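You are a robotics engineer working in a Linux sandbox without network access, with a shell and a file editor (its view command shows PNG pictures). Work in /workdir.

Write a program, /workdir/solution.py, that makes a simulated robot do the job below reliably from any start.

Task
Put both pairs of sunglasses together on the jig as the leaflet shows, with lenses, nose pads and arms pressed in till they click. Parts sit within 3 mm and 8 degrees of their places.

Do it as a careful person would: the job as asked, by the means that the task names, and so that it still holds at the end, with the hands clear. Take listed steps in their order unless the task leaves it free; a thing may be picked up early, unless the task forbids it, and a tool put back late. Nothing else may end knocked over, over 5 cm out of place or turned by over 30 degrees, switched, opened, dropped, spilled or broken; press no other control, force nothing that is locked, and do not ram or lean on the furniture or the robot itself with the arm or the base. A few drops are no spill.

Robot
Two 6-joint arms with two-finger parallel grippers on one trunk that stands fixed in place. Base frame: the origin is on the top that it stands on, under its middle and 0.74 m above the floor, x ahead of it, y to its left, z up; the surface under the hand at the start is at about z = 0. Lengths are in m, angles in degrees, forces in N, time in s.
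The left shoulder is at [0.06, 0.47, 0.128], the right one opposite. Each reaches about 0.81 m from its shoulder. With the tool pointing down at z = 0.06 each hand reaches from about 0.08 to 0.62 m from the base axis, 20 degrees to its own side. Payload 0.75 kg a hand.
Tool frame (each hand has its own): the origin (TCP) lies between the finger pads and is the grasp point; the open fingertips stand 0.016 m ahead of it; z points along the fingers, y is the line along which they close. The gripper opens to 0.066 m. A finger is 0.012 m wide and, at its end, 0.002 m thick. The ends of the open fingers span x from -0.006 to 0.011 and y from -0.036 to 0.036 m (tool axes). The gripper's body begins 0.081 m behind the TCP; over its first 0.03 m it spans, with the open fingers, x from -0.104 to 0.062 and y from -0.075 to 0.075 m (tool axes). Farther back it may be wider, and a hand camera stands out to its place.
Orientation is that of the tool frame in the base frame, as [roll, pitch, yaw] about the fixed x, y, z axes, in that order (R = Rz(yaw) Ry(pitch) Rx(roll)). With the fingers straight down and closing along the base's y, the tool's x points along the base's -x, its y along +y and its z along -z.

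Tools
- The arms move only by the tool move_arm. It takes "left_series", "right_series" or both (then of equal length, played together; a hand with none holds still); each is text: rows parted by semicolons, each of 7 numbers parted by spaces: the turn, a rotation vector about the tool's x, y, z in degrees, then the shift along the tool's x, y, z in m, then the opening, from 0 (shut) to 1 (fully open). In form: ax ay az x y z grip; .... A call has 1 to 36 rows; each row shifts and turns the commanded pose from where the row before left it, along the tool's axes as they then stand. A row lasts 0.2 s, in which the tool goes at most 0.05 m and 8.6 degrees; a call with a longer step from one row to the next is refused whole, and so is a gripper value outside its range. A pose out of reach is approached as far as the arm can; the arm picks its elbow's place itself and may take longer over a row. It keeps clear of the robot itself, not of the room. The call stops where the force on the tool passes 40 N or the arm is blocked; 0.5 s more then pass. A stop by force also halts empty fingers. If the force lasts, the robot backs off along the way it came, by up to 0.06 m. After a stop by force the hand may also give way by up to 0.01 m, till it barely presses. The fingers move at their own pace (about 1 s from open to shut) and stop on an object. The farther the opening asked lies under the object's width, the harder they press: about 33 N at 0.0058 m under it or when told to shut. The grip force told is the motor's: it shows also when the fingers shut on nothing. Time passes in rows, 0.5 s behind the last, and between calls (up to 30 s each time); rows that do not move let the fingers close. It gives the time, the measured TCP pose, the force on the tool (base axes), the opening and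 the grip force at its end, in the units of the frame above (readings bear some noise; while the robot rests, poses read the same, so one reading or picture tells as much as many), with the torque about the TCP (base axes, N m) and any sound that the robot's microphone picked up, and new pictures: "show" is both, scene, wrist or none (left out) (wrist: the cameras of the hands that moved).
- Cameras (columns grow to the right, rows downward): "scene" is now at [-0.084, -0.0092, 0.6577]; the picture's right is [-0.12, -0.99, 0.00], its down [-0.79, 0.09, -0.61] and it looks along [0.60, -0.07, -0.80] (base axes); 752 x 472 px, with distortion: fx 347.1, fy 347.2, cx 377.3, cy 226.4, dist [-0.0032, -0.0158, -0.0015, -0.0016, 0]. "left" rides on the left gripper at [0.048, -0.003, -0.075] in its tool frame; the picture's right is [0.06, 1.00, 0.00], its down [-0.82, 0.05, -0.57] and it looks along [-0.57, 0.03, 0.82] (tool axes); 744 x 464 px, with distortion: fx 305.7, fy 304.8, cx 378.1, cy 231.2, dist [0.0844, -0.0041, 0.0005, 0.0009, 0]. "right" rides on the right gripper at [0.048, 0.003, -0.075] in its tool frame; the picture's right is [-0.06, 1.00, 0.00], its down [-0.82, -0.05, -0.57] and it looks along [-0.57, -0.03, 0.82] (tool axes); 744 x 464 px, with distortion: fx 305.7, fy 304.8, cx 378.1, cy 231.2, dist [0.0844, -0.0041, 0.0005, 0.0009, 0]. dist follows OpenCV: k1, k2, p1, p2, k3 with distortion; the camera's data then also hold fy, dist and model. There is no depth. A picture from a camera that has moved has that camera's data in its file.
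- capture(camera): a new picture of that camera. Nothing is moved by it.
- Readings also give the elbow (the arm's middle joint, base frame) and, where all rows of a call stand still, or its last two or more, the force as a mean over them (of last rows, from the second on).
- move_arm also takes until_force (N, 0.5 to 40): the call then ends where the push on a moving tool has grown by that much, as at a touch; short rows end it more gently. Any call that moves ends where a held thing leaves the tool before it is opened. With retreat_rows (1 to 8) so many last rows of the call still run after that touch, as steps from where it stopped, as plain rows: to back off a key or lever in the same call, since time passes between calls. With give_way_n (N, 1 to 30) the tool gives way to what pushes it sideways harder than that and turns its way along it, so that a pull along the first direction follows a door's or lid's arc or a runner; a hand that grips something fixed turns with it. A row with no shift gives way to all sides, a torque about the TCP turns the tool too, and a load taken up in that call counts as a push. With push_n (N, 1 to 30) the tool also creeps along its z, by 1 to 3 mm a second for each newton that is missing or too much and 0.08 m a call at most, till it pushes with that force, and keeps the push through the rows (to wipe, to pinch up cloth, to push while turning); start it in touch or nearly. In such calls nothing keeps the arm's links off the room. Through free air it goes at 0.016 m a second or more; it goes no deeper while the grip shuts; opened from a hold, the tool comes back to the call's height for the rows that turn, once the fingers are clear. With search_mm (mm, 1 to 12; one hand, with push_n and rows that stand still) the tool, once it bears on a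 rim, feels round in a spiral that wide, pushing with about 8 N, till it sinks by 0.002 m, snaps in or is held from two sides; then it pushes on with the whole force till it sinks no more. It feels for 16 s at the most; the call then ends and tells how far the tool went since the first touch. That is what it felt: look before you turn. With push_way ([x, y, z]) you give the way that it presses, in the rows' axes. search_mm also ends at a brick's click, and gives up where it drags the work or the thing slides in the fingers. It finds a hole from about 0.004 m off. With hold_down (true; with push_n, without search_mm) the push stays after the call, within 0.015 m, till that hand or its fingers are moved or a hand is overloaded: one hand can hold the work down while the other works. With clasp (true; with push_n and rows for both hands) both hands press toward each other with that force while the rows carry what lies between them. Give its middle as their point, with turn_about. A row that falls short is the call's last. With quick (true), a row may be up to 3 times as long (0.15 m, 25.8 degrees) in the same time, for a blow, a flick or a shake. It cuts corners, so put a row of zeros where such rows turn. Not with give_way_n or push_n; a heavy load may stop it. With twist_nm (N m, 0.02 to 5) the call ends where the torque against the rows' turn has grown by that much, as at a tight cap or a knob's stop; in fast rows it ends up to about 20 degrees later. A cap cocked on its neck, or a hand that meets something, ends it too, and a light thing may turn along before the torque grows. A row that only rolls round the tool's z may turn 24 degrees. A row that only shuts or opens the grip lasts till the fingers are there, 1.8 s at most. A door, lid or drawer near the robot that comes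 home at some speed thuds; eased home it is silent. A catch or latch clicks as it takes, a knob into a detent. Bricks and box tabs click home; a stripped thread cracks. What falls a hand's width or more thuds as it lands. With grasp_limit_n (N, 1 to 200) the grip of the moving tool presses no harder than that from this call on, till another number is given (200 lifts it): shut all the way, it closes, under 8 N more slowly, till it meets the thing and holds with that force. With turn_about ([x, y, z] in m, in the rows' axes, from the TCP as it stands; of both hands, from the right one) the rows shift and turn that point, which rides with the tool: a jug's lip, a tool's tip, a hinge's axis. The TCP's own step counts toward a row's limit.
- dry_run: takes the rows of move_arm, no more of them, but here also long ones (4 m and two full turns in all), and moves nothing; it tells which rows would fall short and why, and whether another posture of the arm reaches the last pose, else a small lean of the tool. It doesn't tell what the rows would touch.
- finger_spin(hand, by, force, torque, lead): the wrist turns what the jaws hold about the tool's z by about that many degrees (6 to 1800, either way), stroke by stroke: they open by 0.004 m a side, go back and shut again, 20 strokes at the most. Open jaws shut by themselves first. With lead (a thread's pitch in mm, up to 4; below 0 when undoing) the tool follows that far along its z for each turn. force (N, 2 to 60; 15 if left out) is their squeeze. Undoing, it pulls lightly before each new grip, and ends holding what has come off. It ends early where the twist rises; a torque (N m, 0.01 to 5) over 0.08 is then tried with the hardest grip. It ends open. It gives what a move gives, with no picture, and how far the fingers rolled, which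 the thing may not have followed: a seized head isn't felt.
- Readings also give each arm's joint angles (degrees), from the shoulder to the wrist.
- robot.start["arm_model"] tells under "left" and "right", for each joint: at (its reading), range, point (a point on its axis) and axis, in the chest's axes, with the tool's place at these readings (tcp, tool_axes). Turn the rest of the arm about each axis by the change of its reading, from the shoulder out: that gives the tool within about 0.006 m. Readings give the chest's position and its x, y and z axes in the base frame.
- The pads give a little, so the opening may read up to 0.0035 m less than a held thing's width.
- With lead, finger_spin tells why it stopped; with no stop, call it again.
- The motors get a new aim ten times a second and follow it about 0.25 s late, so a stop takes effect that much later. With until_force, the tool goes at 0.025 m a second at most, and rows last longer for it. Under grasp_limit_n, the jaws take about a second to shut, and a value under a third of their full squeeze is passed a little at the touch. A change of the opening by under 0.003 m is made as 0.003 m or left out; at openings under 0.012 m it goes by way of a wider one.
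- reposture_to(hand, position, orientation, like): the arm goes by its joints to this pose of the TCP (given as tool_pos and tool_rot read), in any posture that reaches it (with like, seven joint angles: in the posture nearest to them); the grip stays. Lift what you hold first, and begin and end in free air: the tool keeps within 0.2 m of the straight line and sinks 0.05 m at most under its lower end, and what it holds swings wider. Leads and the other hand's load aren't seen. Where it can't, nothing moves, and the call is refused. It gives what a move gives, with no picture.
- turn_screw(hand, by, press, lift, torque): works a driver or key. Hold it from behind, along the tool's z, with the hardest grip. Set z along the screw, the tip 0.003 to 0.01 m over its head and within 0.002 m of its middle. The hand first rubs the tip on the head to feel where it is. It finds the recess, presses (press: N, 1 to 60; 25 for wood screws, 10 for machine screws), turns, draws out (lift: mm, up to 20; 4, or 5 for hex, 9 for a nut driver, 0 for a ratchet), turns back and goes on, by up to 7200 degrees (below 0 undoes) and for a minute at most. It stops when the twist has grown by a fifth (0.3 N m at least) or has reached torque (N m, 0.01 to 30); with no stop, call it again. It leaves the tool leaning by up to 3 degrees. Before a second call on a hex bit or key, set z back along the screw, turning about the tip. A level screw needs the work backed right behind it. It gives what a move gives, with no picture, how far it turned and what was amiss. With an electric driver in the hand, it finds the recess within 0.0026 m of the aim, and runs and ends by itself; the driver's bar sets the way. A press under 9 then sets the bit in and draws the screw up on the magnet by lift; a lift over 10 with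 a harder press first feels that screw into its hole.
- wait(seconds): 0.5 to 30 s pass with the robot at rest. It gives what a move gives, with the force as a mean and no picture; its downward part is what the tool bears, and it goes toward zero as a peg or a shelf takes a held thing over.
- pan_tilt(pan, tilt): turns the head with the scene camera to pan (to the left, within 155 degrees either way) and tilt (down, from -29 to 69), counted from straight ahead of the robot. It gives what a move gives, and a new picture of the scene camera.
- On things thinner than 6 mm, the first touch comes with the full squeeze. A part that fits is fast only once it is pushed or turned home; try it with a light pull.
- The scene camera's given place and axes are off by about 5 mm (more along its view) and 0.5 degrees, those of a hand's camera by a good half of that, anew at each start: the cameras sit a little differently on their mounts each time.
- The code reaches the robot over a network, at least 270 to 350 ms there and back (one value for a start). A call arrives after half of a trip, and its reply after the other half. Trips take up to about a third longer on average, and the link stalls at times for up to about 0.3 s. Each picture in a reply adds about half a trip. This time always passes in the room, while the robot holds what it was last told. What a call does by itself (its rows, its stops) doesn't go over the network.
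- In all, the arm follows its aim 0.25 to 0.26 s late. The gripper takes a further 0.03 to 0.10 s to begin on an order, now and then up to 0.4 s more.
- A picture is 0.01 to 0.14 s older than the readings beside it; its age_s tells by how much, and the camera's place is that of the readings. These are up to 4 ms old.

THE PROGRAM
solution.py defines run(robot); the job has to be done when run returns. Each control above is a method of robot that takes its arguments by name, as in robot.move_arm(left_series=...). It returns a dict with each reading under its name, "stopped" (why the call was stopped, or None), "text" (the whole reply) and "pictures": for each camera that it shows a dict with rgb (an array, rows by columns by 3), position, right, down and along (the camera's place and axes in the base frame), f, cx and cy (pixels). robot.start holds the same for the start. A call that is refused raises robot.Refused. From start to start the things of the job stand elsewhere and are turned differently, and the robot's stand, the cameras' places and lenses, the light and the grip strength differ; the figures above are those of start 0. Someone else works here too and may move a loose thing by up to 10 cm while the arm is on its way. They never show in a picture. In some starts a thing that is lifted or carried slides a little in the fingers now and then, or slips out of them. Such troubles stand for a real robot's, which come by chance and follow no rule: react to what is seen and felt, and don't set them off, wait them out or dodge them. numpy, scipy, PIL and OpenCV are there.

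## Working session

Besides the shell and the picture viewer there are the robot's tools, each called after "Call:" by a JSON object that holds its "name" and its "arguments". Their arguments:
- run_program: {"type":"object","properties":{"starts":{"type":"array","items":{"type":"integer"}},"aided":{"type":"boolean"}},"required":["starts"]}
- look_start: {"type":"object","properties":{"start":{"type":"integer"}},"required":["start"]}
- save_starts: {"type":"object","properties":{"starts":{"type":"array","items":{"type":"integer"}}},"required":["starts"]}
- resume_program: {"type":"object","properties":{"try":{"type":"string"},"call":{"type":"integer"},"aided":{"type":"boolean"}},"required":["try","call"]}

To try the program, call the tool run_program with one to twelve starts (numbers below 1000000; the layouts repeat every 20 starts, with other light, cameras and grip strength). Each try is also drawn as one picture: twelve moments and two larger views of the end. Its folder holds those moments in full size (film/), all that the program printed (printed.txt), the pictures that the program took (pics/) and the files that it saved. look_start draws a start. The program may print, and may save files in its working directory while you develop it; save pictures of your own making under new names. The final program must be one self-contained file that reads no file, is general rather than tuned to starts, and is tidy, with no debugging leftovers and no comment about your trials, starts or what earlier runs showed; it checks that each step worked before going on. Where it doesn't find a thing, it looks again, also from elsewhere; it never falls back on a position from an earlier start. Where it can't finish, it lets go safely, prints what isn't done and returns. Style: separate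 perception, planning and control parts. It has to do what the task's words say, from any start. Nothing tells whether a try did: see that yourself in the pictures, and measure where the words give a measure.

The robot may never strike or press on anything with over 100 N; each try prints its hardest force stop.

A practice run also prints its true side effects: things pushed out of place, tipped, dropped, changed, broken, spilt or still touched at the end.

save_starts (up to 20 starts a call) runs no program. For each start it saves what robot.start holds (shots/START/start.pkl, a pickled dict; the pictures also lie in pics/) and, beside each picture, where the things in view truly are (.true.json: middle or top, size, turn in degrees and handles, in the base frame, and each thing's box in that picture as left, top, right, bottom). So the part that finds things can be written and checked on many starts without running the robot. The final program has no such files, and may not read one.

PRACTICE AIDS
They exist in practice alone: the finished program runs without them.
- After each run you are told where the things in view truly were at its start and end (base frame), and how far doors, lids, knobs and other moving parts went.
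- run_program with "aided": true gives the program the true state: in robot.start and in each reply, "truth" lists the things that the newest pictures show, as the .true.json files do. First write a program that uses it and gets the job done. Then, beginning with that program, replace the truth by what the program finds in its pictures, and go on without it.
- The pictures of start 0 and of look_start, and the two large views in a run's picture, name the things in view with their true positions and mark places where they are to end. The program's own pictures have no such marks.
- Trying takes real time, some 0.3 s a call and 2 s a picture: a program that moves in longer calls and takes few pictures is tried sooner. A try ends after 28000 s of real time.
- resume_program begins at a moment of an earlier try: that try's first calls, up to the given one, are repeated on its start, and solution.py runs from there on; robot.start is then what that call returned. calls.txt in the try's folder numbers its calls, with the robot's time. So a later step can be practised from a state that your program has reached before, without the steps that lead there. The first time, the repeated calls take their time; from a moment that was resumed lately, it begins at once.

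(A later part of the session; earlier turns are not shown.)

```bash
cd /workdir && cat src/a_geometry.py src/b_shapes.py
```

```text
"""Puts two pairs of sunglasses together on the jig, in the leaflet's order.

Lengths are in mm and angles in degrees, except in the calls to the robot. A pose is a 4 x 4 matrix.
The parts of this file: geometry, shapes, perception, control, planning, the job.
"""
import contextlib
import dataclasses
import itertools
import re

import cv2
import numpy as np
from scipy.spatial import ConvexHull
from scipy.spatial.transform import Rotation

# ======================================================================================================
# Geometry
# ======================================================================================================

UP = np.array([0.0, 0.0, 1.0])


def pose(axes=np.eye(3), place=(0, 0, 0)):
    matrix = np.eye(4)
    matrix[:3, :3], matrix[:3, 3] = axes, place
    return matrix


def shift(x=0.0, y=0.0, z=0.0):
    return pose(place=(x, y, z))


def turn(x=0.0, y=0.0, z=0.0):
    """The turn by a rotation vector."""
    return pose(Rotation.from_rotvec([x, y, z], degrees=True).as_matrix())


def step(six):
    """The pose that six numbers stand for: a shift, then a rotation vector."""
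    return shift(*six[:3]) @ turn(*six[3:])


def six(matrix):
    return np.r_[matrix[:3, 3], Rotation.from_matrix(matrix[:3, :3]).as_rotvec(degrees=True)]


def inv(matrix):
    return pose(matrix[:3, :3].T, -matrix[:3, :3].T @ matrix[:3, 3])


def apply(matrix, points):
    return np.asarray(points, float) @ matrix[:3, :3].T + matrix[:3, 3]


def unit(vectors):
    return vectors / np.maximum(np.linalg.norm(vectors, axis=-1, keepdims=True), 1e-12)


def gap(start, end):
    """The shift and the turn, in the outer frame's axes, that lead from one pose to another."""
    return six(pose(end[:3, :3] @ start[:3, :3].T, end[:3, 3] - start[:3, 3]))


def moved(start, by):
    """A pose shifted, and turned about its own origin, in the outer frame's axes."""
    return pose(turn(*by[3:])[:3, :3] @ start[:3, :3], start[:3, 3] + by[:3])


def distance(one, other):
    return np.linalg.norm(one[:3, 3] - other[:3, 3])


def heading(matrix):
    return np.degrees(np.arctan2(matrix[1, 0], matrix[0, 0]))


def tilt(matrix):
    return np.degrees(np.arccos(np.clip(matrix[2, 2], -1, 1)))


def fingers_down(yaw=0.0, pitch=0.0):
    """The tool pointing down, its camera facing along yaw; pitch leans the fingertips that way."""
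    return turn(z=yaw) @ turn(y=180 - pitch)


def backed(tool, way):
    """The tool drawn back along its fingers."""
    return tool @ shift(z=-way)


def facing(tool):
    """The yaw of a tool that points down."""
    return np.degrees(np.arctan2(-tool[0, 1], tool[1, 1]))


# ======================================================================================================
# Shapes: what the things look like. In each frame x points away from the robot, y left and z up.
# ======================================================================================================

HOLLOW = -1.0
COLOURS = {                 # the hue and how far it may differ, the least and the most saturation
    "tortoiseshell": (28, 18, 0.5, 1.0), "green": (130, 45, 0.15, 1.0), "orange": (32, 15, 0.62, 1.0),
    "coral": (5, 18, 0.4, 1.0), "blue": (220, 35, 0.15, 1.0), "white": (0, 180, 0.0, 0.33)}


class Shape:
    """Points on a thing's edges, and the upright prisms that can hide them."""

    def __init__(self):
        self.points, self.along, self.side_a, self.side_b, self.rounding = (np.zeros((0, 3)) for _ in range(5))
        self.prisms = []

    def edge(self, *values):
        """Adds points, the edge's direction, the normals of its two faces and its radius (below 0: a hollow edge)."""
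        for name, value in zip(("points", "along", "side_a", "side_b", "rounding"), values):
            setattr(self, name, np.vstack([getattr(self, name), np.broadcast_to(value, values[0].shape)]))

    def line(self, start, end, side_a, side_b, spacing=2.0, rounding=0.0):
        start, end = np.array(start, float), np.array(end, float)
        count = max(3, int(np.linalg.norm(end - start) / spacing))
        share = (np.arange(count)[:, None] + 1.0) / (count + 1)
        self.edge(start + share * (end - start), unit(end - start), side_a, side_b, rounding)

    def circle(self, x, y, z, radius, facing=1, outer=1, rounding=0.0, count=56):
        out = spokes(count)
        self.edge([x, y, z] + radius * out, np.cross(UP, out), outer * out, facing * UP, rounding)

    def outline(self, corners, z, facing=1, outer=1, spacing=2.0, rounding=0.0):
        """Level edges between corners that run counterclockwise."""
        for start, end in zip(corners[:-1], corners[1:]):
            out = np.cross(unit(np.r_[np.subtract(end, start), 0]), UP)
            self.line((*start, z), (*end, z), outer * out, facing * UP, spacing, rounding)

    def box(self, x, y, half_x, half_y, low, high, spacing=2.0, rounding=0.0, stands=True):
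        corners = rectangle(x, y, half_x, half_y)
        self.outline(corners, high, spacing=spacing, rounding=rounding)
        self.outline(corners, low, 1 if stands else -1, spacing=spacing, rounding=HOLLOW if stands else rounding)
        for cx, cy in corners[:4]:
            self.line((cx, cy, low), (cx, cy, high), [np.sign(cx - x), 0, 0], [0, np.sign(cy - y), 0], spacing, rounding)
        self.block(x, y, half_x, half_y, low, high)

    def block(self, x, y, half_x, half_y, low, high):
        self.prisms.append(("block", np.array([x, y, low]), high - low, half_x, half_y))

    def ring(self, x, y, inner, outer, low, high):
        self.prisms.append(("ring", np.array([x, y, low]), high - low, inner, outer))

    def add(self, other, place=(0, 0, 0), below=np.inf):
        """Adds another shape, with its edges up to some height."""
        low = other.points[:, 2] < below
        self.edge(other.points[low] + place, other.along[low], other.side_a[low], other.side_b[low], other.rounding[low])
        return self.behind(other, place)

    def behind(self, other, place):
        """Lets another shape hide this one."""
        self.prisms += [(kind, foot + place, *size) for kind, foot, *size in other.prisms]
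        return self

    def contour(self, eye):
        """Where the edges seem to lie from this place, which on a rounded one depends on the line of sight."""
        sight, both = unit(eye - self.points), self.side_a + self.side_b
        grazing = unit(np.cross(self.along, sight))
        grazing *= np.sign((grazing * both).sum(1))[:, None]
        in_full_view = np.minimum((sight * self.side_a).sum(1), (sight * self.side_b).sum(1)) > 0
        return self.points + np.maximum(self.rounding, 0) * (np.where(in_full_view[:, None], unit(both), grazing) - both)

    def seen_from(self, eye):
        """Which edge points show clearly from this place."""
        sight = unit(eye - self.points)
        a, b = (sight * self.side_a).sum(1), (sight * self.side_b).sum(1)
        less, more = np.minimum(a, b), np.maximum(a, b)
        seen = np.where(self.rounding[:, 0] < 0, less > 0.15, (more > 0.01) & ((less <= 0.01) | (less > 0.3)))
        rise = np.where(np.abs(sight[:, 2]) < 1e-3, 1e-3, sight[:, 2])
        for kind, foot, height, u, v in self.prisms:
            levels = foot[2] + np.linspace(0.1, height - 0.1, int(np.clip(height / 1.5, 3, 12)))
            reach = (levels[:, None] - self.points[:, 2]) / rise
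            x = self.points[:, 0] + reach * sight[:, 0] - foot[0]
            y = self.points[:, 1] + reach * sight[:, 1] - foot[1]
            if kind == "ring":
                inside = (x * x + y * y < (v - 0.2) ** 2) & (np.hypot(x, y) > u + 0.2)
            else:
                inside = (np.abs(x) < u - 0.2) & (np.abs(y) < v - 0.2)
            seen &= ~(inside & (reach > 0.3)).any(0)
        return seen

    def tops(self):
        """Points that show the thing's colour from above."""
        points = np.vstack([foot + height * UP + (kind == "ring") * (u + v) / 2 * spokes(12)
                            for kind, foot, height, u, v in self.prisms])
        return points[points[:, 2] > 0.4 * points[:, 2].max()]

    def hulls(self):
        """Corner points of convex bodies that together cover the thing."""
        round_about, bodies = spokes(24), []
        for kind, foot, height, u, v in self.prisms:
            if kind == "block":
                bases = [np.c_[rectangle(0, 0, u, v), np.zeros(5)]]
            elif u < 0:
                bases = [v * round_about]
            else:
                bases = [np.vstack([r * round_about[[k - 2, k - 1, k]] for r in (u, v)]) for k in range(0, 24, 2)]
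            bodies += [foot + np.vstack([base, base + height * UP]) for base in bases]
        return bodies

    def surface(self):
        """Points all over the thing."""
        points = [self.points[::2]]
        for kind, foot, height, u, v in self.prisms:
            grid = itertools.product(*(np.linspace(-half, half, int(abs(half) / 2) + 2) for half in (u, v)), [0])
            points.append(foot + height * UP + (v * spokes(24) if kind == "ring" else list(grid)))
        return np.vstack(points)


def spokes(count):
    """Level directions all round."""
    angle = (np.arange(count) + 0.5) * 2 * np.pi / count
    return np.c_[np.cos(angle), np.sin(angle), 0 * angle]


def rectangle(x, y, half_x, half_y):
    return [(x + i * half_x, y + j * half_y) for i, j in ((-1, -1), (1, -1), (1, 1), (-1, 1), (-1, -1))]


RIM_Y, RIM_RADIUS, RIM_HEIGHT, LEDGE = 33.5, 27.52, 5.4, 2.5
SOCKET_X, SOCKET_Y, SOCKET_TOP = 13.05, 65.55, 10.55
PEG_X, BRIDGE_TOP = 11.0, 4.9
LENS_RADIUS, LENS_HEIGHT = 22.87, 3.0
PAD_HALF_WIDTH, PAD_HEIGHT = 8.55, 9.7
ARM_HALF_WIDTH, TENON = 2.5, 7.0
FRONT_ENDS = [(RIM_RADIUS, 0, 0), (-RIM_RADIUS, 0, 0), (0, RIM_Y + RIM_RADIUS, 0), (0, -RIM_Y - RIM_RADIUS, 0)]
NEST_Y, NEST_Z, RACK_TOP = 85.0, 30.0, 43.5


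def socket_shape():
    """The origin is where the tip of an arm's tenon is to be."""
    shape = Shape()
    shape.box(0, 0, 6.3, 4.82, TENON - SOCKET_TOP, TENON, 1.3, 0.27, stands=False)
    shape.outline(rectangle(0, 0, 3.56, 2.06), TENON + 0.01, outer=-1, spacing=1.1)
    return shape


def front_shape():
    """The origin lies between the rims' middles, at their underside."""
    shape = Shape()
    for side in (-1, 1):
        y = side * RIM_Y
        shape.circle(0, y, RIM_HEIGHT, RIM_RADIUS, rounding=0.25)
        shape.circle(0, y, 0, RIM_RADIUS, facing=-1, rounding=0.6)
        shape.circle(0, y, RIM_HEIGHT, 24.37, outer=-1)
        shape.circle(0, y, LEDGE + 0.1, 20.92, outer=-1)
        shape.ring(0, y, 24.37, RIM_RADIUS, 0, RIM_HEIGHT)
        shape.ring(0, y, 20.92, RIM_RADIUS, 0, LEDGE + 0.1)
        shape.add(socket_shape(), (SOCKET_X, side * SOCKET_Y, SOCKET_TOP - TENON))
        shape.block(SOCKET_X, side * 61, 6.25, 3, 0, RIM_HEIGHT)
    shape.outline([(15.7, -8), (15.7, 8)], BRIDGE_TOP, spacing=1.5, rounding=0.25)
    shape.outline([(6.6, 6), (6.6, -6)], BRIDGE_TOP, spacing=1.5, rounding=0.25)
    shape.block(PEG_X, 0, 4.5, 12, 0, BRIDGE_TOP)
    return shape


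def lens_shape():
    """The origin is the middle of the underside."""
    shape = Shape()
    shape.circle(0, 0, LENS_HEIGHT, LENS_RADIUS, rounding=1.08, count=80)
    shape.circle(0, 0, 0, LENS_RADIUS, facing=-1, rounding=1.08, count=80)
    shape.ring(0, 0, -1, LENS_RADIUS - 0.3, 0, LENS_HEIGHT)
    return shape


def pad_shape():
    """The origin is the middle of the body's underside; the legs point toward the robot."""
    shape, w, top, toward = Shape(), PAD_HALF_WIDTH, PAD_HEIGHT, [-1, 0, 0]
    shape.outline([(-15.9, -w), (4.7, -w), (4.7, w), (-15.9, w)], top, spacing=0.9, rounding=0.4)
    shape.line((-4.7, -2.8, 0), (-4.7, 2.8, 0), toward, -UP, 0.9, 0.4)
    shape.block(0, 0, 4.6, w - 0.1, 0.3, top - 0.4)
    for side in (-1, 1):
        shape.line((-4.7, side * 2.9, top), (-15.9, side * 5.7, top - 0.2), [-0.24, -0.97 * side, 0], UP, 0.9, 0.4)
        shape.line((-15.9, side * 5.7, 1.1), (-15.9, side * w, 1.1), toward, -UP, 0.7, 0.4)
        for y, out in ((5.7, -1), (w, 1)):
            shape.line((-15.9, side * y, 1.1), (-15.9, side * y, top), toward, [0, side * out, 0], 1.6, 0.4)
        shape.block(-10.2, side * 7.1, 5.6, 1.35, 1.5, top - 0.6)
    return shape


def arm_shape():
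    """The origin is the tip of the tenon; the hook leans toward the robot."""
    shape, flat = Shape(), np.array([1, 0, 1])
    near = np.array([(-4.6, 2.65, TENON), (-3.3, 2.35, 95), (-10.8, 2.33, 115), (-27.5, 2.33, 138.4)])
    far = np.array([(4.6, 2.65, TENON), (3.3, 2.35, 95), (-3.2, 2.33, 115), (-18.5, 2.33, 139)])
    for corners, facing in ((near, -1), (far, 1)):
        for low, high in zip(corners[:-1], corners[1:]):
            out = facing * unit(np.cross([0, 1, 0], (high - low) * flat))
            for side in (-1, 1):
                shape.line(low * [1, side, 1], high * [1, side, 1], out, [0, side, 0], 2.2, 0.2)
        shape.line(corners[0] * [1, -0.8, 1], corners[0] * [1, 0.8, 1], [facing, 0, 0], -UP, 0.25, 0.2)
        shape.line(corners[-1] * [1, -1, 1], corners[-1], out, UP, 0.5, 0.2)
    for notch in near[1:3]:
        shape.line(notch * [1, -0.7, 1], notch * [1, 0.7, 1], [-1, 0, 0], [-1, 0, 0], 0.2, HOLLOW)
    for side in (-1, 1):
        shape.line(near[-1] * [1, side, 1], far[-1] * [1, side, 1], UP, [0, side, 0], 1.3, 0.2)
        shape.line((-3.3, side * 1.8, 0.8), (-3.3, side * 1.8, 5.2), [-1, 0, 0], [0, side, 0], 0.7)
    shape.line((-3.3, -1.4, 0.8), (-3.3, 1.4, 0.8), [-1, 0, 0], -UP, 0.25)
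    shape.block(0, 0, 3.3, ARM_HALF_WIDTH, TENON + 0.5, 95)
    shape.block(0, 0, 3.2, 1.7, 1.0, TENON + 0.5)
    return shape


def board_shape():
    """The origin is on the table under the board's middle."""
    shape = Shape()
    shape.box(0, 0, 85, 85, 0, 9.7, 4.1, 2.1)
    shape.box(65.2, 0, 12, 59.9, 9.7, RACK_TOP, 3.3, 0.3)
    for side in (-1, 1):
        shape.block(-55, side * RIM_Y, 16, 18, 9.7, 20)
        shape.ring(8.1, side * 50, -1, 13, 9.7, 21.6)
    shape.block(13.1, 0, 5, 7, 9.7, 19.9)
    return shape


def jig_shape():
    """The origin is on the table under the jig's middle."""
    shape = Shape()
    shape.box(0, 0, 50, 170, 0, 18.2, 4.3, 2.5)
    for nest in (-NEST_Y, NEST_Y):
        for side in (-1, 1):
            y = nest + side * RIM_Y
            shape.circle(0, y, NEST_Z, 24.5)
            shape.circle(0, y, NEST_Z + 1.8, 19.9)
            shape.circle(0, y, 18.2, 24.5, rounding=HOLLOW)
            shape.ring(0, y, -1, 24.5, 18.2, NEST_Z)
            shape.ring(0, y, -1, 19.9, NEST_Z, NEST_Z + 1.8)
            shape.box(SOCKET_X, nest + side * SOCKET_Y, 5.75, 4.5, 18.2, NEST_Z - 0.1, rounding=0.2)
        shape.ring(-10, nest, -1, 4.5, 18.2, 35)
    return shape


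TIP_Z = 15.5          # the fingertips, ahead of the TCP
TIP_X = 4.0           # the middle of their ends
TIPS = np.array([TIP_X, 0, TIP_Z])
PINCH = TIPS - [0, 0, 3]
TIP_FAR, TIP_NEAR = np.array([-1.0, -0.2, 15.1]), np.array([8.95, 0.1, 15.95])
FAR_EDGE, NEAR_EDGE = np.array([-0.366, 0.102, -1.0]), np.array([0.196, 0.454, -1.0])


def tips_at(x, y, z, yaw=0.0, pitch=0.0):
    """The tool's pose with its fingertips at this place."""
    return shift(x, y, z) @ fingers_down(yaw, pitch) @ shift(*-TIPS)


def finger_outlines(opening):
    """Each finger's outline as its own camera sees it, in the tool frame, from the far root to the near one."""
    bend = TIP_NEAR + 36 * NEAR_EDGE
    line = np.array([TIP_FAR + 62 * FAR_EDGE, TIP_FAR, TIP_NEAR, bend, bend + [0, 90, 0]]) + [0, opening / 2, 0]
    return line, line * [1, -1, 1]


def fingers_shape(opening):
    shape = Shape()
    for root, far, near, bend, _ in finger_outlines(opening):
        for start, end, spacing in ((far, far + 0.6 * (root - far), 2.5), (far, near, 1), (near, bend, 2.5)):
            shape.line(start, end, [0.6, 0, -0.8], [-0.6, 0, 0.8], spacing)
    return shape


def finger_bodies(opening):
    """Convex bodies that together cover the fingers in their camera's picture."""
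    return [body for root, far, near, bend, beyond in finger_outlines(opening)
            for body in (np.array([root, far, near, bend]), np.array([root, bend, beyond, root + beyond - bend]))]


def finger_boxes(opening):
    """Boxes that cover the fingers, as rows of lowest and highest x, y and z in the tool frame."""
    boxes = []
    for up in range(6, 97, 6):
        far, near = TIP_FAR + up * FAR_EDGE, TIP_NEAR + up * NEAR_EDGE
        for side in (-1, 1):
            ys = sorted(side * (opening / 2 + np.array([0, min(near[1] + 2, 21)])))
            boxes.append((max(far[0], -24), min(near[0], 24), *ys, TIP_Z - up, TIP_Z - up + 6))
    return np.array(boxes, float)


def hand_boxes(opening):
    """Boxes that cover the whole hand."""
    return np.vstack([(-25, 25, -75, 75, -125, -81), (-104, -55, -25, 25, -140, -96), (-60, -25, -20, 20, -140, -110),
                      (25, 62, -13, 13, -88, -60), (-30, 30, -30, 30, -220, -110), finger_boxes(opening)])
```

```bash
cd /workdir && cat src/c_perception.py src/devrun.py src/exp.py
```

```text
# ======================================================================================================
# Perception: poses of known shapes from single pictures
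# ======================================================================================================

class Picture:
    """A picture with its lens, the camera's pose and what is known to stand in its way."""

    def __init__(self, data):
        self.rgb = np.asarray(data["rgb"])
        self.smooth = cv2.GaussianBlur(self.rgb.astype(np.float32), (0, 0), 0.7)
        self.focal = np.array([data["f"], data.get("fy", data["f"])], float)
        self.centre = np.array([data["cx"], data["cy"]], float)
        self.dist = np.array(data.get("dist", np.zeros(5)), float)
        axes = Rotation.from_matrix(np.array([data["right"], data["down"], data["along"]], float).T)
        self.pose = pose(axes.as_matrix(), 1000 * np.array(data["position"], float))
        self.size = np.array(self.rgb.shape[1::-1])
        self.blinds = []
        self.directions = edge_directions(self.smooth)

    def pixels(self, points):
        """Where points of the camera's frame show."""
        depth = np.maximum(points[..., 2], 1.0)
        x, y = np.clip(points[..., 0] / depth, -2, 2), np.clip(points[..., 1] / depth, -2, 2)
        k1, k2, p1, p2, k3 = self.dist
        r = x * x + y * y
        scale = 1 + r * (k1 + r * (k2 + r * k3))
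        return self.centre + self.focal * np.stack([x * scale + 2 * p1 * x * y + p2 * (r + 2 * x * x),
                                                    y * scale + p1 * (r + 2 * y * y) + 2 * p2 * x * y], -1)

    def blind(self, corners):
        """Leaves out what lies in line with a convex body, given by its corners in the camera's frame."""
        self.blinds.append(ConvexHull(corners[:, :2] / np.maximum(corners[:, 2:], 5.0)).equations)

    def clear(self, points, margin=4.0):
        """Which points of the camera's frame show in the picture, away from its border and its blinds."""
        pixels = self.pixels(points)
        clear = (points[..., 2] > 15) & ((pixels > margin + 2) & (pixels < self.size - margin - 3)).all(-1)
        flat = points[..., :2] / np.maximum(points[..., 2:], 1.0)
        for sides in self.blinds:
            clear &= (flat @ sides[:, :2].T + sides[:, 2]).max(-1) > margin / self.focal[0]
        return clear

    def colours(self, pixels):
        pixels = pixels.astype(np.float32)
        return cv2.remap(self.smooth, pixels[..., 0], pixels[..., 1], cv2.INTER_CUBIC, None, cv2.BORDER_REPLICATE)

    def shows(self, colour, points):
        """Whether these points of the base frame have this colour, on the whole."""
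        points = apply(inv(self.pose), points)
        pixels = self.pixels(points[self.clear(points, 0)])
        if not len(pixels):
            return False
        mean = np.median(self.colours(pixels[None]), axis=1, keepdims=True)
        hue, saturation, _ = cv2.cvtColor(mean, cv2.COLOR_RGB2HSV)[0, 0]
        wanted, within, least, most = COLOURS[colour]
        return abs((hue - wanted + 180) % 360 - 180) <= within and least <= saturation <= most

    def from_above(self, xs, ys, z):
        """The picture laid on a level grid, and which of its cells it shows."""
        points = apply(inv(self.pose), np.stack([*np.meshgrid(xs, ys), np.full((len(ys), len(xs)), z)], -1))
        return self.colours(self.pixels(points)), self.clear(points)


def edge_directions(colours, blur=1.3):
    """The edges' directions as complex numbers of twice their angle, near 1 in size on a clear edge."""
    soft = cv2.GaussianBlur(colours, (0, 0), blur)
    slope = (cv2.Sobel(soft, -1, 1, 0) + 1j * cv2.Sobel(soft, -1, 0, 1)) / 8
    slope = np.take_along_axis(slope, np.abs(slope).argmax(2)[..., None], 2)[..., 0]
    return slope * slope / (np.abs(slope) ** 2 + 4)


def edge_pixels(picture, points, along, in_camera):
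    """Where edge points show, and the edges' normals there."""
    pixels = picture.pixels(apply(in_camera, points))
    run = unit(picture.pixels(apply(in_camera, points + 0.1 * along)) - pixels)
    return pixels, np.stack([run[..., 1], -run[..., 0]], -1)


def visible(picture, shape, in_camera):
    eye = inv(in_camera)[:3, 3]
    seen = shape.seen_from(eye) & picture.clear(apply(in_camera, shape.points))
    return shape.contour(eye)[seen], shape.along[seen]


def nearest_edges(picture, pixels, normals, reach):
    """How far along its normal the likeliest edge lies from each pixel, and how much that counts (0 to 1)."""
    steps = np.arange(-reach - 1, reach + 1.01, 0.25)
    line = pixels[:, None] + steps[None, :, None] * normals[:, None]
    aside = normals[:, None, ::-1] * [-1, 1]
    profile = sum(picture.colours(line + k * aside) for k in (-1, 0, 1)) / 3
    slope, steps = np.linalg.norm(profile[:, 4:] - profile[:, :-4], axis=2), steps[2:-2]
    peak = (slope[:, 1:-1] >= slope[:, :-2]) & (slope[:, 1:-1] > slope[:, 2:])
    merit = slope[:, 1:-1] * peak * np.exp(-0.5 * (steps[1:-1] / (0.8 * reach)) ** 2)
    best, rows = merit.argmax(1) + 1, np.arange(len(pixels))
    before, top, after = slope[rows, best - 1], slope[rows, best], slope[rows, best + 1]
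    offset = steps[best] + 0.125 * (before - after) / np.minimum(before - 2 * top + after, -1e-6)
    weight = np.where((merit.max(1) > 0) & (top > 3), np.minimum(top / 15, 1), 0)
    return np.where(weight > 0, offset, 0), weight


class Fit:
    """A shape's pose in the base frame, with the share and the number of its edge points that were found."""

    def __init__(self, where, share=0.0, count=0):
        self.pose, self.share, self.count = step(six(where)), share, count      # made rigid, or rounding errors grow


def refine(picture, shape, guess, spread, reaches=(6, 4, 3, 2, 2)):
    """Lays the shape's edges on the picture's. The guess is good to spread: six numbers in its own axes."""
    start = in_camera = inv(picture.pose) @ guess
    trust = (0.5 / np.array(spread, float)) ** 2
    for reach in reaches:
        points, along = visible(picture, shape, in_camera)
        if len(points) < 8:
            return Fit(guess)
        pixels, normals = edge_pixels(picture, points, along, in_camera)
        offset, weight = nearest_edges(picture, pixels, normals, reach)
        found = pixels + offset[:, None] * normals
        for _ in range(4):
            seen = apply(in_camera, points)
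            miss = ((picture.pixels(seen) - found) * normals).sum(1)
            pull = np.c_[normals, -(normals * seen[:, :2]).sum(1) / seen[:, 2]] * picture.focal[0] / seen[:, 2:]
            pull = pull @ in_camera[:3, :3]
            slope = np.c_[pull, np.radians(np.cross(points, pull))]
            counts = weight ** 2 / (1 + (miss / (reach / 5)) ** 2)
            change = np.linalg.solve(slope.T @ (slope * counts[:, None]) + np.diag(trust),
                                     slope.T @ (counts * miss) + trust * six(inv(start) @ in_camera))
            in_camera = in_camera @ step(-change)
    hits = (np.abs(miss) < 0.9) & (weight > 0)
    return Fit(picture.pose @ in_camera, np.average(hits, weights=np.maximum(seen[:, 2], 100) ** -2), int(hits.sum()))


def search(picture, shape, guess, changes, sweep, keep=4):
    """The few best poses among changes of the guess, each also swept across the picture by so many pixels."""
    in_camera = inv(picture.pose) @ guess
    points, along = visible(picture, shape, in_camera)
    if len(points) < 8:
        return [guess]
    points, along = points[::1 + len(points) // 300], along[::1 + len(points) // 300]
    slopes = np.pad(picture.directions, sweep + 1)
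    offsets = np.arange(-sweep, sweep + 1, 2)
    results = []
    for change in changes:
        pixels, normals = edge_pixels(picture, points, along, in_camera @ change)
        columns, rows = (np.clip(np.round(pixels), 0, picture.size - 1).astype(int) + sweep + 1).T
        wanted = (normals[:, 0] - 1j * normals[:, 1]) ** 2
        score = (slopes[rows + offsets[:, None, None], columns + offsets[None, :, None]] @ wanted).real
        row, column = np.unravel_index(score.argmax(), score.shape)
        middle = apply(in_camera @ change, points).mean(0)
        across = np.array([offsets[column], offsets[row]]) * middle[2] / picture.focal
        results.append((score.max(), picture.pose @ shift(*across) @ in_camera @ change))
    return [where for _, where in sorted(results, key=lambda result: -result[0])[:keep]]


def best_of(fits):
    return max(fits, key=lambda fit: fit.count * fit.share)


def locate(picture, shape, guess, doubt, lean=3.0):
    """The pose of a thing that lies within about doubt mm of the guess, and leans as it does within so many degrees."""
    eye = inv(guess) @ picture.pose
    rolls, depths = np.linspace(-1, 1, 5) * min(doubt / 3, 5), np.linspace(-1, 1, 7) * min(doubt, 12)
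    changes = [eye @ shift(z=depth) @ turn(z=roll) @ inv(eye) for depth in depths for roll in rolls]
    spread = [doubt] * 3 + [min(doubt / 4, lean)] * 2 + [min(doubt / 4, 3)]
    fits = [refine(picture, shape, start, spread, (8, 6, 4, 3, 2, 2))
            for start in search(picture, shape, guess, changes, 2 * int(1.5 * doubt + 2), 6)]
    fits.append(refine(picture, shape, guess, spread))
    fits = [Fit(guess)] + [fit for fit in fits if distance(fit.pose, guess) < 2 * doubt + 8]
    return max(fits, key=lambda fit: fit.count * fit.share * (1 - 0.02 * distance(fit.pose, guess) / doubt))


def lying(picture, shape, guess):
    """The pose of a thing that lies level as in the guess, but may have been pushed aside."""
    changes = [shift(x, y) @ turn(z=yaw) for x, y, yaw in itertools.product(range(-12, 13, 3), repeat=3)]
    return best_of([refine(picture, shape, start, [4, 4, 0.15, 0.15, 0.15, 4])
                    for start in [guess] + search(picture, shape, guess, changes, 0)])


def in_fingers(picture, shape, tool, held, spread, swing):
    """A held part's fit near where it was gripped, and the best one if it has slid down or swung since."""
    pinch = apply(inv(held), PINCH)
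    shape, gripped = Shape().add(shape, -pinch), tool @ held @ shift(*pinch)
    axis, down = held[1, :3], -gripped[2, :3]
    changes = [shift(*way * down) @ turn(*angle * axis) for way in range(-2, 11) for angle in range(-swing, swing + 1, 2)]
    loose = np.add(spread, np.r_[0.3 + np.abs(down), np.abs(axis)])
    fits = (refine(picture, shape, gripped, spread),
            best_of([refine(picture, shape, start, loose) for start in search(picture, shape, gripped, changes, 2)]))
    return [Fit(fit.pose @ shift(*-pinch), fit.share, fit.count) for fit in fits]


def scan(picture, shape, middle, reach, yaws, keep=6, cell=2.0):
    """The likeliest poses of a thing that lies level, with its origin within reach (x, y) of the middle."""
    tops = (shape.side_b[:, 2] > 0.99) & (shape.rounding[:, 0] >= 0) & shape.seen_from(1e4 * UP)
    points, normals = shape.points[tops], shape.side_a[tops]
    half = int(np.hypot(*points[:, :2].T).max() / cell) + 2
    xs, ys = (middle[k] + cell * np.arange(-(n := int(reach[k] / cell) + half), n + 1) for k in (0, 1))
    scores = np.zeros((len(yaws), len(ys), len(xs)), np.float32)
    for level in np.unique(np.round(points[:, 2] / 5)):
        chosen = np.round(points[:, 2] / 5) == level
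        colours, shown = picture.from_above(xs, ys, middle[2] + points[chosen, 2].mean())
        directions = edge_directions(colours) * shown
        for score, yaw in zip(scores, yaws):
            columns, rows = np.round(apply(turn(z=yaw), points[chosen])[:, :2].T / cell).astype(int) + half
            wanted = np.zeros((2 * half + 1,) * 2, np.complex64)
            wanted[rows, columns] = (apply(turn(z=yaw), normals[chosen]) @ [1, 1j, 0]) ** 2
            score += sum(cv2.filter2D(np.float32(part(directions)), -1, np.float32(part(wanted)))
                         for part in (np.real, np.imag))
    scores, poses = scores[:, half:-half, half:-half], []
    for _ in range(keep):
        k, row, column = np.unravel_index(scores.argmax(), scores.shape)
        poses.append(shift(xs[column + half], ys[row + half], middle[2]) @ turn(z=yaws[k]))
        scores[max(k - 2, 0):k + 3, max(row - 6, 0):row + 7, max(column - 6, 0):column + 7] = -np.inf
    return poses


def camera_mount(picture, tool, opening):
    """The hand camera's pose in the tool frame, from where the fingers show, and how well they fit."""
    shape = fingers_shape(opening)
    changes = [shift(*(depth * (inv(tool) @ picture.pose)[:3, 2])) for depth in range(-15, 16, 3)]
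    fits = [refine(picture, shape, start, [9, 9, 9, 0.3, 0.3, 0.3])
            for start in search(picture, shape, tool, changes, 36)]
    best = max(fits, key=lambda fit: fit.count)
    return inv(best.pose) @ picture.pose, best.share




import pickle
np.set_printoptions(precision=2,suppress=True,linewidth=170)
def say(*a):
    with open('dev.txt','a') as f: print(*a,file=f)
def extra(h):
    keys=('stops so far','stopped in','time_s','left_','right_','chest','head','left j','right j')
    return [l for l in h.reply['text'].split('\n') if not l.startswith(keys)]
LOG=[]
def note(name,pic,shape,fit,guess,hand):
    n=getattr(pic,'n',None)
    if n is None: n=pic.n=note.n=getattr(note,'n',0)+1
    say('  %3d %-6s %.2f %3d'%(n,name,fit.share,fit.count),six(inv(guess)@fit.pose))
    LOG.append(dict(n=n,name=name,shape=dict(shape.__dict__),pose=fit.pose,guess=guess,cam=pic.pose,blinds=list(pic.blinds),side=hand.side,tool=hand.pose,opening=hand.opening,time=hand.reply['time_s'],key=int(pic.rgb[::7,::7].astype(int).sum()),truth=hand.reply.get('truth')))
    with open('log.pkl','ab') as f: pickle.dump(LOG[-1],f)
def trace(h):
    if hasattr(h,'aim'):
        with open('trace.pkl','ab') as f: pickle.dump(dict(t=h.reply['time_s'],side=h.side,aim=h.aim,pose=h.pose,joints=h.joints,force=h.force,moment=h.reply[h.side+'_moment'],rest=h.rest.copy(),lead=h.lead_now(),strain=h.strain(),opening=h.opening),f)
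def truth(r,name):
    return [(t.get('name'),np.round(1000*np.array(t.get('middle',t.get('centre',t.get('top',[0,0,0])))),1)) for t in r.get('truth',[]) if name in t.get('name','')]
def restore(robot,run,n,index,held=False,rest=None):
    import glob
    L=[]
    with open(glob.glob(f'/workdir/runs/{run}*')[0]+'/log.pkl','rb') as f:
        while 1:
            try: L.append(pickle.load(f))
            except EOFError: break
    L=[e for e in L if e['n']<=n];side=L[-1]['side']
    last=lambda name:[e for e in L if e['name']==name and e['side']==side][-1]
    h=Hand(robot,side);h.mount=inv(L[-1]['tool'])@L[-1]['cam']
    pairs=[Pair("tortoiseshell","green","orange",1),Pair("coral","blue","white",-1)];parts=pairs[0].parts+pairs[1].parts
    for p in parts[:index]: p.state='mounted'
    F=Fitter(h,pairs[index//6],pairs,last('board')['pose'],last('jig')['pose']);F.part=parts[index]
    if index%6: F.front=inv(F.jig)@last('front')['pose']
    if held: e=last('held');F.held=F.gripped=inv(e['tool'])@e['pose'];F.part.state='held';h.grip=0
    if rest is not None: h.rest[1:3]=rest
    F.bearings=True;h.renew_aim()
    return F
VERBOSE=0

_let=Fitter.let_go
def _rng(s): return np.random.default_rng(int(abs(s.hand.robot.start['left_tool_pos'][0]*1e4)+s.hand.reply['time_s']))
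def _way(s):
    r=_rng(s);a=r.uniform(0,6.28);return r.uniform(4,7)*np.array([np.cos(a),np.sin(a),0])
def let(s,back):
    if s.part.kind is ARM and s.clicked() and s.part in (s.pairs[0].parts[4],s.pairs[0].parts[5],s.pairs[1].parts[4],s.pairs[1].parts[5]):
        w=_way(s);say('PERTURB',w);h=s.hand;h.relax();p=h.pose
        h.slide(shift(z=5)@p,pace=2);h.slide(shift(*w)@shift(z=5)@p,pace=2);h.settle(shift(*w)@shift(z=4)@p,s.held[:3,3],0.7,(-1,1));h.sink(s.held[:3,3],apply(p,s.held[:3,3])[2]+2)
    _let(s,back)
Fitter.let_go=let
```

```bash
cd /workdir && cat src/d_control.py
```

```text
# ======================================================================================================
# Control: one arm with soft, sticky joints
# ======================================================================================================

FULL_OPENING = 66.0
JOINTS = [0, 1, 3, 4, 5, 6]                                 # base, shoulder, elbow and the three of the wrist
STRAIGHTEST = 28.0                                          # an elbow straighter than this steers the hand badly
FLATTEST = 10.0                                             # and so does a wrist that is bent less than this
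WRIST = np.array([0.0, 0.0, -200.0])
FRICTION = np.array([0.13, 0.07, 0.38, 0.13, 0.3, 0.13])    # how far a moving joint trails its aim
LIFTING, SINKING = 2.25, 1.0                                # and the shoulder more, for each metre of reach
SAG = np.array([0.0, -0.75, -0.35, 0.0, 0.0, 0.0])          # the lead that just bears the arm's weight
CREEP = np.array([0.025, 0.08])                             # the share of its lead that a stuck shoulder or elbow creeps a second
STIFFNESS = np.array([6.3, 6.3, 6.3, 2.0, 2.0, 2.0])        # N m a degree
SHOWN = np.array([1.4, 1.7, 2.0])                           # N m that the force reading shows for a degree of lead


class Trouble(Exception):
    """A step did not go as planned."""


class OutOfReach(Trouble):
    """The arm could not take a pose."""


class Linkage:
    """The arm's joints, from the shoulder out."""

    def __init__(self, start, side):
        model = start["arm_model"][side]
        self.at, self.ranges, axes, points = (np.array(model[key], float)[JOINTS] for key in ("at", "range", "axis", "point"))
        self.axes, self.points = unit(axes), 1000 * (points + start["chest position"])
        self.ranges[[2, 4], 0] = STRAIGHTEST, FLATTEST
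        self.tool = pose(Rotation.from_matrix(np.transpose(model["tool_axes"])).as_matrix(),
                         1000 * np.add(model["tcp"], start["chest position"]))

    def follow(self, joints, point=(0, 0, 0)):
        """The tool's pose, and how a point of it shifts and the tool turns for one degree of each joint."""
        link, ways, pivots = pose(), [], []
        for axis, pivot, angle in zip(self.axes, self.points, joints - self.at):
            ways.append(link[:3, :3] @ axis)
            pivots.append(apply(link, pivot))
            link = link @ shift(*pivot) @ turn(*axis * angle) @ shift(*-pivot)
        tool = link @ self.tool
        return tool, np.c_[np.radians(np.cross(ways, apply(tool, point) - pivots)), ways].T

    def slack(self, goal):
        """How far the joints stay from the ends of their ranges at a goal with the fingers down."""
        x, y = goal[:2, 3] - self.points[0, :2]
        base = np.degrees(np.arctan2(y, x))
        joints = np.array([base * self.axes[0, 2], 10, 80, 0, 90, (base - facing(goal)) * self.axes[0, 2]])
        for _ in range(12):
            tool, jacobian = self.follow(joints)
            change = np.linalg.solve(jacobian, gap(tool, goal))
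            if np.abs(change).max() < 1:
                return np.minimum(joints - self.ranges[:, 0], self.ranges[:, 1] - joints).min()
            joints = joints + change / max(np.abs(change).max() / 25, 1)
        return -30.0


class Hand:
    """Keeps track of the aim that the motors were given, and steers by the lead of that aim, joint by joint."""

    def __init__(self, robot, side):
        self.robot, self.side = robot, side
        self.linkage = Linkage(robot.start, side)
        self.parking = tips_at(260, np.sign(self.linkage.points[0, 1]) * 440, 230)
        self.clicks = 0
        self.take(robot.start)
        self.aim, self.grip = self.pose, self.opening
        self.mount = None
        self.rest = SAG.copy()
        self.braced = np.zeros(3)       # the wrist's lead against a push

    def take(self, reply):
        def reading(name):
            return np.array(reply[f"{self.side}_{name}"], float)
        self.reply = reply
        axes = Rotation.from_euler("xyz", reading("tool_rot"), degrees=True).as_matrix()
        self.pose = pose(axes, 1000 * reading("tool_pos"))
        self.opening = 1000 * float(reading("width"))
        self.force = reading("mean force" if f"{self.side}_mean force" in reply else "contact_force")
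        self.joints = reading("joint angles")
        heard = " ".join(line for line in reply["text"].splitlines() if line.startswith("heard"))
        self.clicks += "snap" in heard or "click" in heard
        trace(self)  #dev
        if extra(self) or reply['stopped']: say('!!', reply['time_s'], reply['stopped'], extra(self))  #dev

    def jacobian(self, point=(0, 0, 0)):
        return self.linkage.follow(self.joints[JOINTS], point)[1]

    def friction(self, ways):
        """The leads that the first joints need to keep turning, each its way."""
        reach = np.linalg.norm(apply(self.pose, WRIST)[:2] - self.linkage.points[0, :2]) / 1000
        leads = FRICTION[:len(ways)].copy()
        leads[1] += reach * (SINKING if ways[1] > 0 else LIFTING)
        return leads * ways

    def lead_now(self):
        return np.linalg.solve(self.jacobian(), gap(self.pose, self.aim))

    def strain(self):
        """The lead of the three big joints beyond their rest, as their motors' torques show it."""
        return -np.degrees(self.jacobian(WRIST)[:3, :3].T @ self.force) / 1000 / SHOWN

    def series(self, aims):
        """The rows that lead the aim through these poses, and where they leave it."""
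        rows, now, last = [], self.aim, None
        for aim in aims:
            change = np.zeros(6) if aim is last else six(inv(now) @ aim)
            change, last = np.r_[np.round(change[:3], 1), np.round(change[3:], 2)], aim
            now = now @ step(change)
            rows.append("%.2f %.2f %.2f %.4f %.4f %.4f %.3f" % (*change[3:], *change[:3] / 1000, self.grip / FULL_OPENING))
        return {self.side + "_series": "; ".join(rows)}, now

    def falls_short(self, aims):
        """At which of these poses, taken in turn, the arm would fall short."""
        found = re.search(r"fall short: row ([\d, ]+)", self.robot.dry_run(**self.series(aims)[0])["text"])
        return [int(row) - 1 for row in re.findall(r"\d+", found[1])] if found else []

    def homeward(self, tool):
        """The level direction from a pose to the shoulder."""
        return unit((self.linkage.points[0] - tool[:3, 3]) * [1, 1, 0])

    def reaches(self, goal, back, margin):
        """Whether the hand can come in to a goal from so far back, with a margin to the robot's own body."""
        nearer = shift(*margin * (self.homeward(goal) - [0.5, 0, 0.3])) @ goal
        way = [self.parking, shift(z=40) @ backed(goal, back), backed(nearer, back), nearer]
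        return max(self.falls_short(way), default=0) < 2

    def send(self, aims, **options):
        """Leads the aim through these poses, one a row."""
        for first in range(0, len(aims), 36):
            start, (rows, aim) = self.pose, self.series(aims[first:first + 36])
            try:
                self.take(self.robot.move_arm(**rows, **options))
            except self.robot.Refused as refusal:
                raise Trouble("a move was refused") from refusal
            self.aim = aim
            if self.reply["stopped"] or "out of reach" in self.reply["text"]:
                self.aim = self.pose
                raise Trouble(self.reply["stopped"]) if self.reply["stopped"] else OutOfReach("a pose is out of reach")
            self.learn_rest(distance(start, self.pose))

    def learn_rest(self, way):
        """Follows the lead at which shoulder and elbow rest: it changes with the posture, so the more after a long way."""
        strain = self.strain()
        if np.abs(strain).max() < 1.6:
            self.rest[1:3] += min(0.25 + way / 250, 0.8) * (self.lead_now()[:3] - strain - self.rest[:3])[1:]
            self.rest[1:3] = np.clip(self.rest[1:3], -2, 1.5)

    def glide(self, *aims, pace=30.0, hold=0):
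        """Straight lines through the aims, at pace mm a row, with a pause at each corner."""
        path, start = [], self.aim
        for aim in aims:
            way = gap(start, aim)
            count = int(max(np.linalg.norm(way[:3]) / pace, np.linalg.norm(way[3:]) / 7)) + 1
            path += 2 * path[-1:] + [moved(start, way * (k + 1) / count) for k in range(count)]
            start = aim
        self.send(path + path[-1:] * hold)

    def resting(self):
        """The lead with which each joint just stays where it is, in free air."""
        wrist, self.braced = np.clip(self.lead_now()[3:] - self.braced, -2, 2), np.zeros(3)
        self.rest[3:] = np.clip(self.rest[3:], wrist - FRICTION[3:], wrist + FRICTION[3:])
        return self.rest

    def move(self, *goals, pace=30.0):
        """Straight lines through the goals, allowing for the arm's sag."""
        sag = self.jacobian() @ self.resting()
        self.glide(*[moved(goal, sag) for goal in goals], pace=pace)

    def slide(self, goal, pace=8.0):
        """A short straight line, on which each joint's aim leads by its friction, so that none falls behind."""
        jacobian = self.jacobian()
        ways = np.clip(np.linalg.solve(jacobian, gap(self.pose, goal)) / 0.4, -1, 1)
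        lead = jacobian @ (self.resting() + self.friction(ways))
        self.glide(moved(self.pose, lead), moved(goal, lead), pace=pace)
        say('   slide', apply(self.pose, TIPS) - apply(goal, TIPS), gap(self.pose, goal)[3:])  #dev

    def nudge(self, goal, point, pace=8.0):
        """Slides a point of the tool to its place at the goal, without turning."""
        self.slide(shift(*apply(goal, point) - apply(self.pose, point)) @ self.pose, pace)

    def astray(self):
        """Whether the motors' aim seems to differ from the one that was given, as after a way near a joint's limit."""
        return (np.abs(self.lead_now()[:3] - self.strain() - SAG[:3] / 2) > [0.9, 1.6, 1.5]).any()

    def renew_aim(self):
        """In free air, gives the aim outright, so that it is known for certain again."""
        for lift in (0, 5, 15, 30):
            aim = shift(z=lift) @ moved(self.pose, self.jacobian()[:, :3] @ self.rest[:3])
            angles = Rotation.from_matrix(aim[:3, :3]).as_euler("xyz", degrees=True)
            try:
                self.take(self.robot.reposture_to(hand=self.side, position=list(aim[:3, 3] / 1000),
                                                  orientation=list(angles), like=list(self.joints)))
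            except self.robot.Refused:
                say('refused')  #dev
                continue
            self.aim = aim
            return

    def set_grip(self, opening):
        self.grip = opening
        self.send([self.aim] * 2)

    def lead(self, lead, wrist=(0, 0, 0), hold=3):
        """Sets the big joints' aims so far beyond where they would rest, and turns the wrist's aims by so much."""
        lead = np.r_[self.rest[:3] + lead, self.lead_now()[3:] + wrist]
        self.glide(moved(self.pose, self.jacobian() @ lead), hold=hold)

    def relax(self, hold=0):
        self.bear(np.zeros(3), np.zeros(3), hold)

    def miss(self, goal, point):
        """Where the shoulder alone would bring a point of the tool beside its place at the goal, and its height."""
        sink = self.jacobian(point)[:3, 1]
        miss = apply(goal, point) - apply(self.pose, point)
        return (miss - sink * miss[2] / sink[2])[:2], -miss[2]

    def settle(self, goal, point, across, above, rounds=14):
        """Brings a point of the tool over its place at the goal: within across, at a height in the range above."""
        t0 = self.reply['time_s']  #dev
        low = 99  #dev
        lead = np.zeros(3)
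        for count in range(rounds):
            aside, height = self.miss(goal, point)
            if count: low = min(low, height - above[0])  #dev
            if np.linalg.norm(aside) < across and above[0] <= height <= above[1]:
                break
            jacobian, spare = self.jacobian(point), height - above[0] + 1
            miss = np.r_[aside, 0] * (spare > 0) + jacobian[:3, 1] / jacobian[2, 1] * (np.mean(above) - height)
            wrist = np.linalg.solve(jacobian, np.r_[miss, gap(self.pose, goal)[3:]])[3:]
            wrist *= (np.abs(wrist) > (0.7 if count == 0 else 1.3)) & (spare > 0)
            need = np.r_[np.linalg.solve(jacobian[:3, :3], miss - jacobian[:3, 3:] @ wrist), wrist]
            falls = np.maximum(-jacobian[2] * need, 0)
            if falls.sum() > max(spare, 0.1):       # the joints that lift go ahead, as any of them may stick
                need[falls > 0.2] *= max(spare, 0) / falls.sum()
            reach = np.abs(need[:3]) * np.linalg.norm(jacobian[:3, :3], axis=0)
            need[:3] *= reach > [0.4 * across, 0.3 * (above[1] - above[0]), 0.4 * across]
            lead, seconds = self.lead_for(need[:3], lead)
            j0 = self.joints[JOINTS]  #dev
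            self.lead(lead, need[3:], max(3, int((seconds - 1) / 0.2)))
            if VERBOSE: say('      ', aside, '%.2f' % height, 'need', need, 'lead', lead, '%.1f' % seconds, 'went', self.joints[JOINTS] - j0, self.strain())  #dev
        aside, height = self.miss(goal, point)
        say('   settle', count, '%.0fs' % (self.reply['time_s'] - t0), aside, '%.2f' % height, gap(self.pose, goal)[3:], self.rest[1:3], 'low %.1f' % min(low, height - above[0]), 'elbow', self.joints[3])  #dev
        return np.linalg.norm(aside)

    def lead_for(self, need, last):
        """The leads that turn the joints as needed, and for how long: big steps by slipping, small ones by creeping."""
        slips, friction = np.abs(need) > [0, 0.2, 0.15], np.abs(self.friction(np.where(need > 0, 1, -1)))
        lead = np.where(slips, np.abs(need) + friction, 0)
        creep, most = np.abs(need[1:]) / CREEP, 0.9 * friction[1:]
        seconds = 0 if slips[1:].any() else np.clip((creep / most).max(), 1.5, 5)
        lead[1:] = np.where(slips[1:], lead[1:], np.minimum(creep / max(seconds, 1.5), most))
        if need[0] * last[0] > 0:
            lead[0] = max(lead[0], min(abs(self.lead_now()[0]), 3 * friction[0]) + abs(need[0]))
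        return np.sign(need) * lead, seconds

    def leaning(self):
        """The lead with which the shoulder just lets the hand down on what is under it."""
        return self.friction([0, 1, 0]) + [0, 0.27, 0]

    def sink(self, point, lowest):
        """Lets the shoulder alone down gently, till a point of the tool rests on something or is this low."""
        heights = [np.inf, np.inf, apply(self.pose, point)[2]]
        while heights[-1] > lowest and heights[-3] - heights[-1] > 0.3 and len(heights) < 16:
            self.lead(self.leaning())
            heights.append(apply(self.pose, point)[2])
        say('   sink', np.array(heights[2:]) - lowest)  #dev

    def bear(self, point, force, hold=3):
        """Has a point of the tool push with this force, or come nearer to what it is to push on."""
        lead = np.degrees(self.jacobian(point)[:3].T @ force) / 1000 / STIFFNESS
        wrist, self.braced, rest = lead[3:] - self.braced, lead[3:], self.rest.copy()
        self.lead(lead[:3] + self.friction([0, np.any(force), 0]), wrist, hold)
        self.rest = rest                # a push would pass for a change in it

    def picture(self):
        self.send([self.aim] * 2, show="wrist")
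        picture = Picture(self.reply["pictures"][self.side])
        if self.mount is not None:
            picture.pose = self.pose @ self.mount
            for body in finger_bodies(self.opening):
                picture.blind(apply(inv(self.mount), body))
        return picture
```

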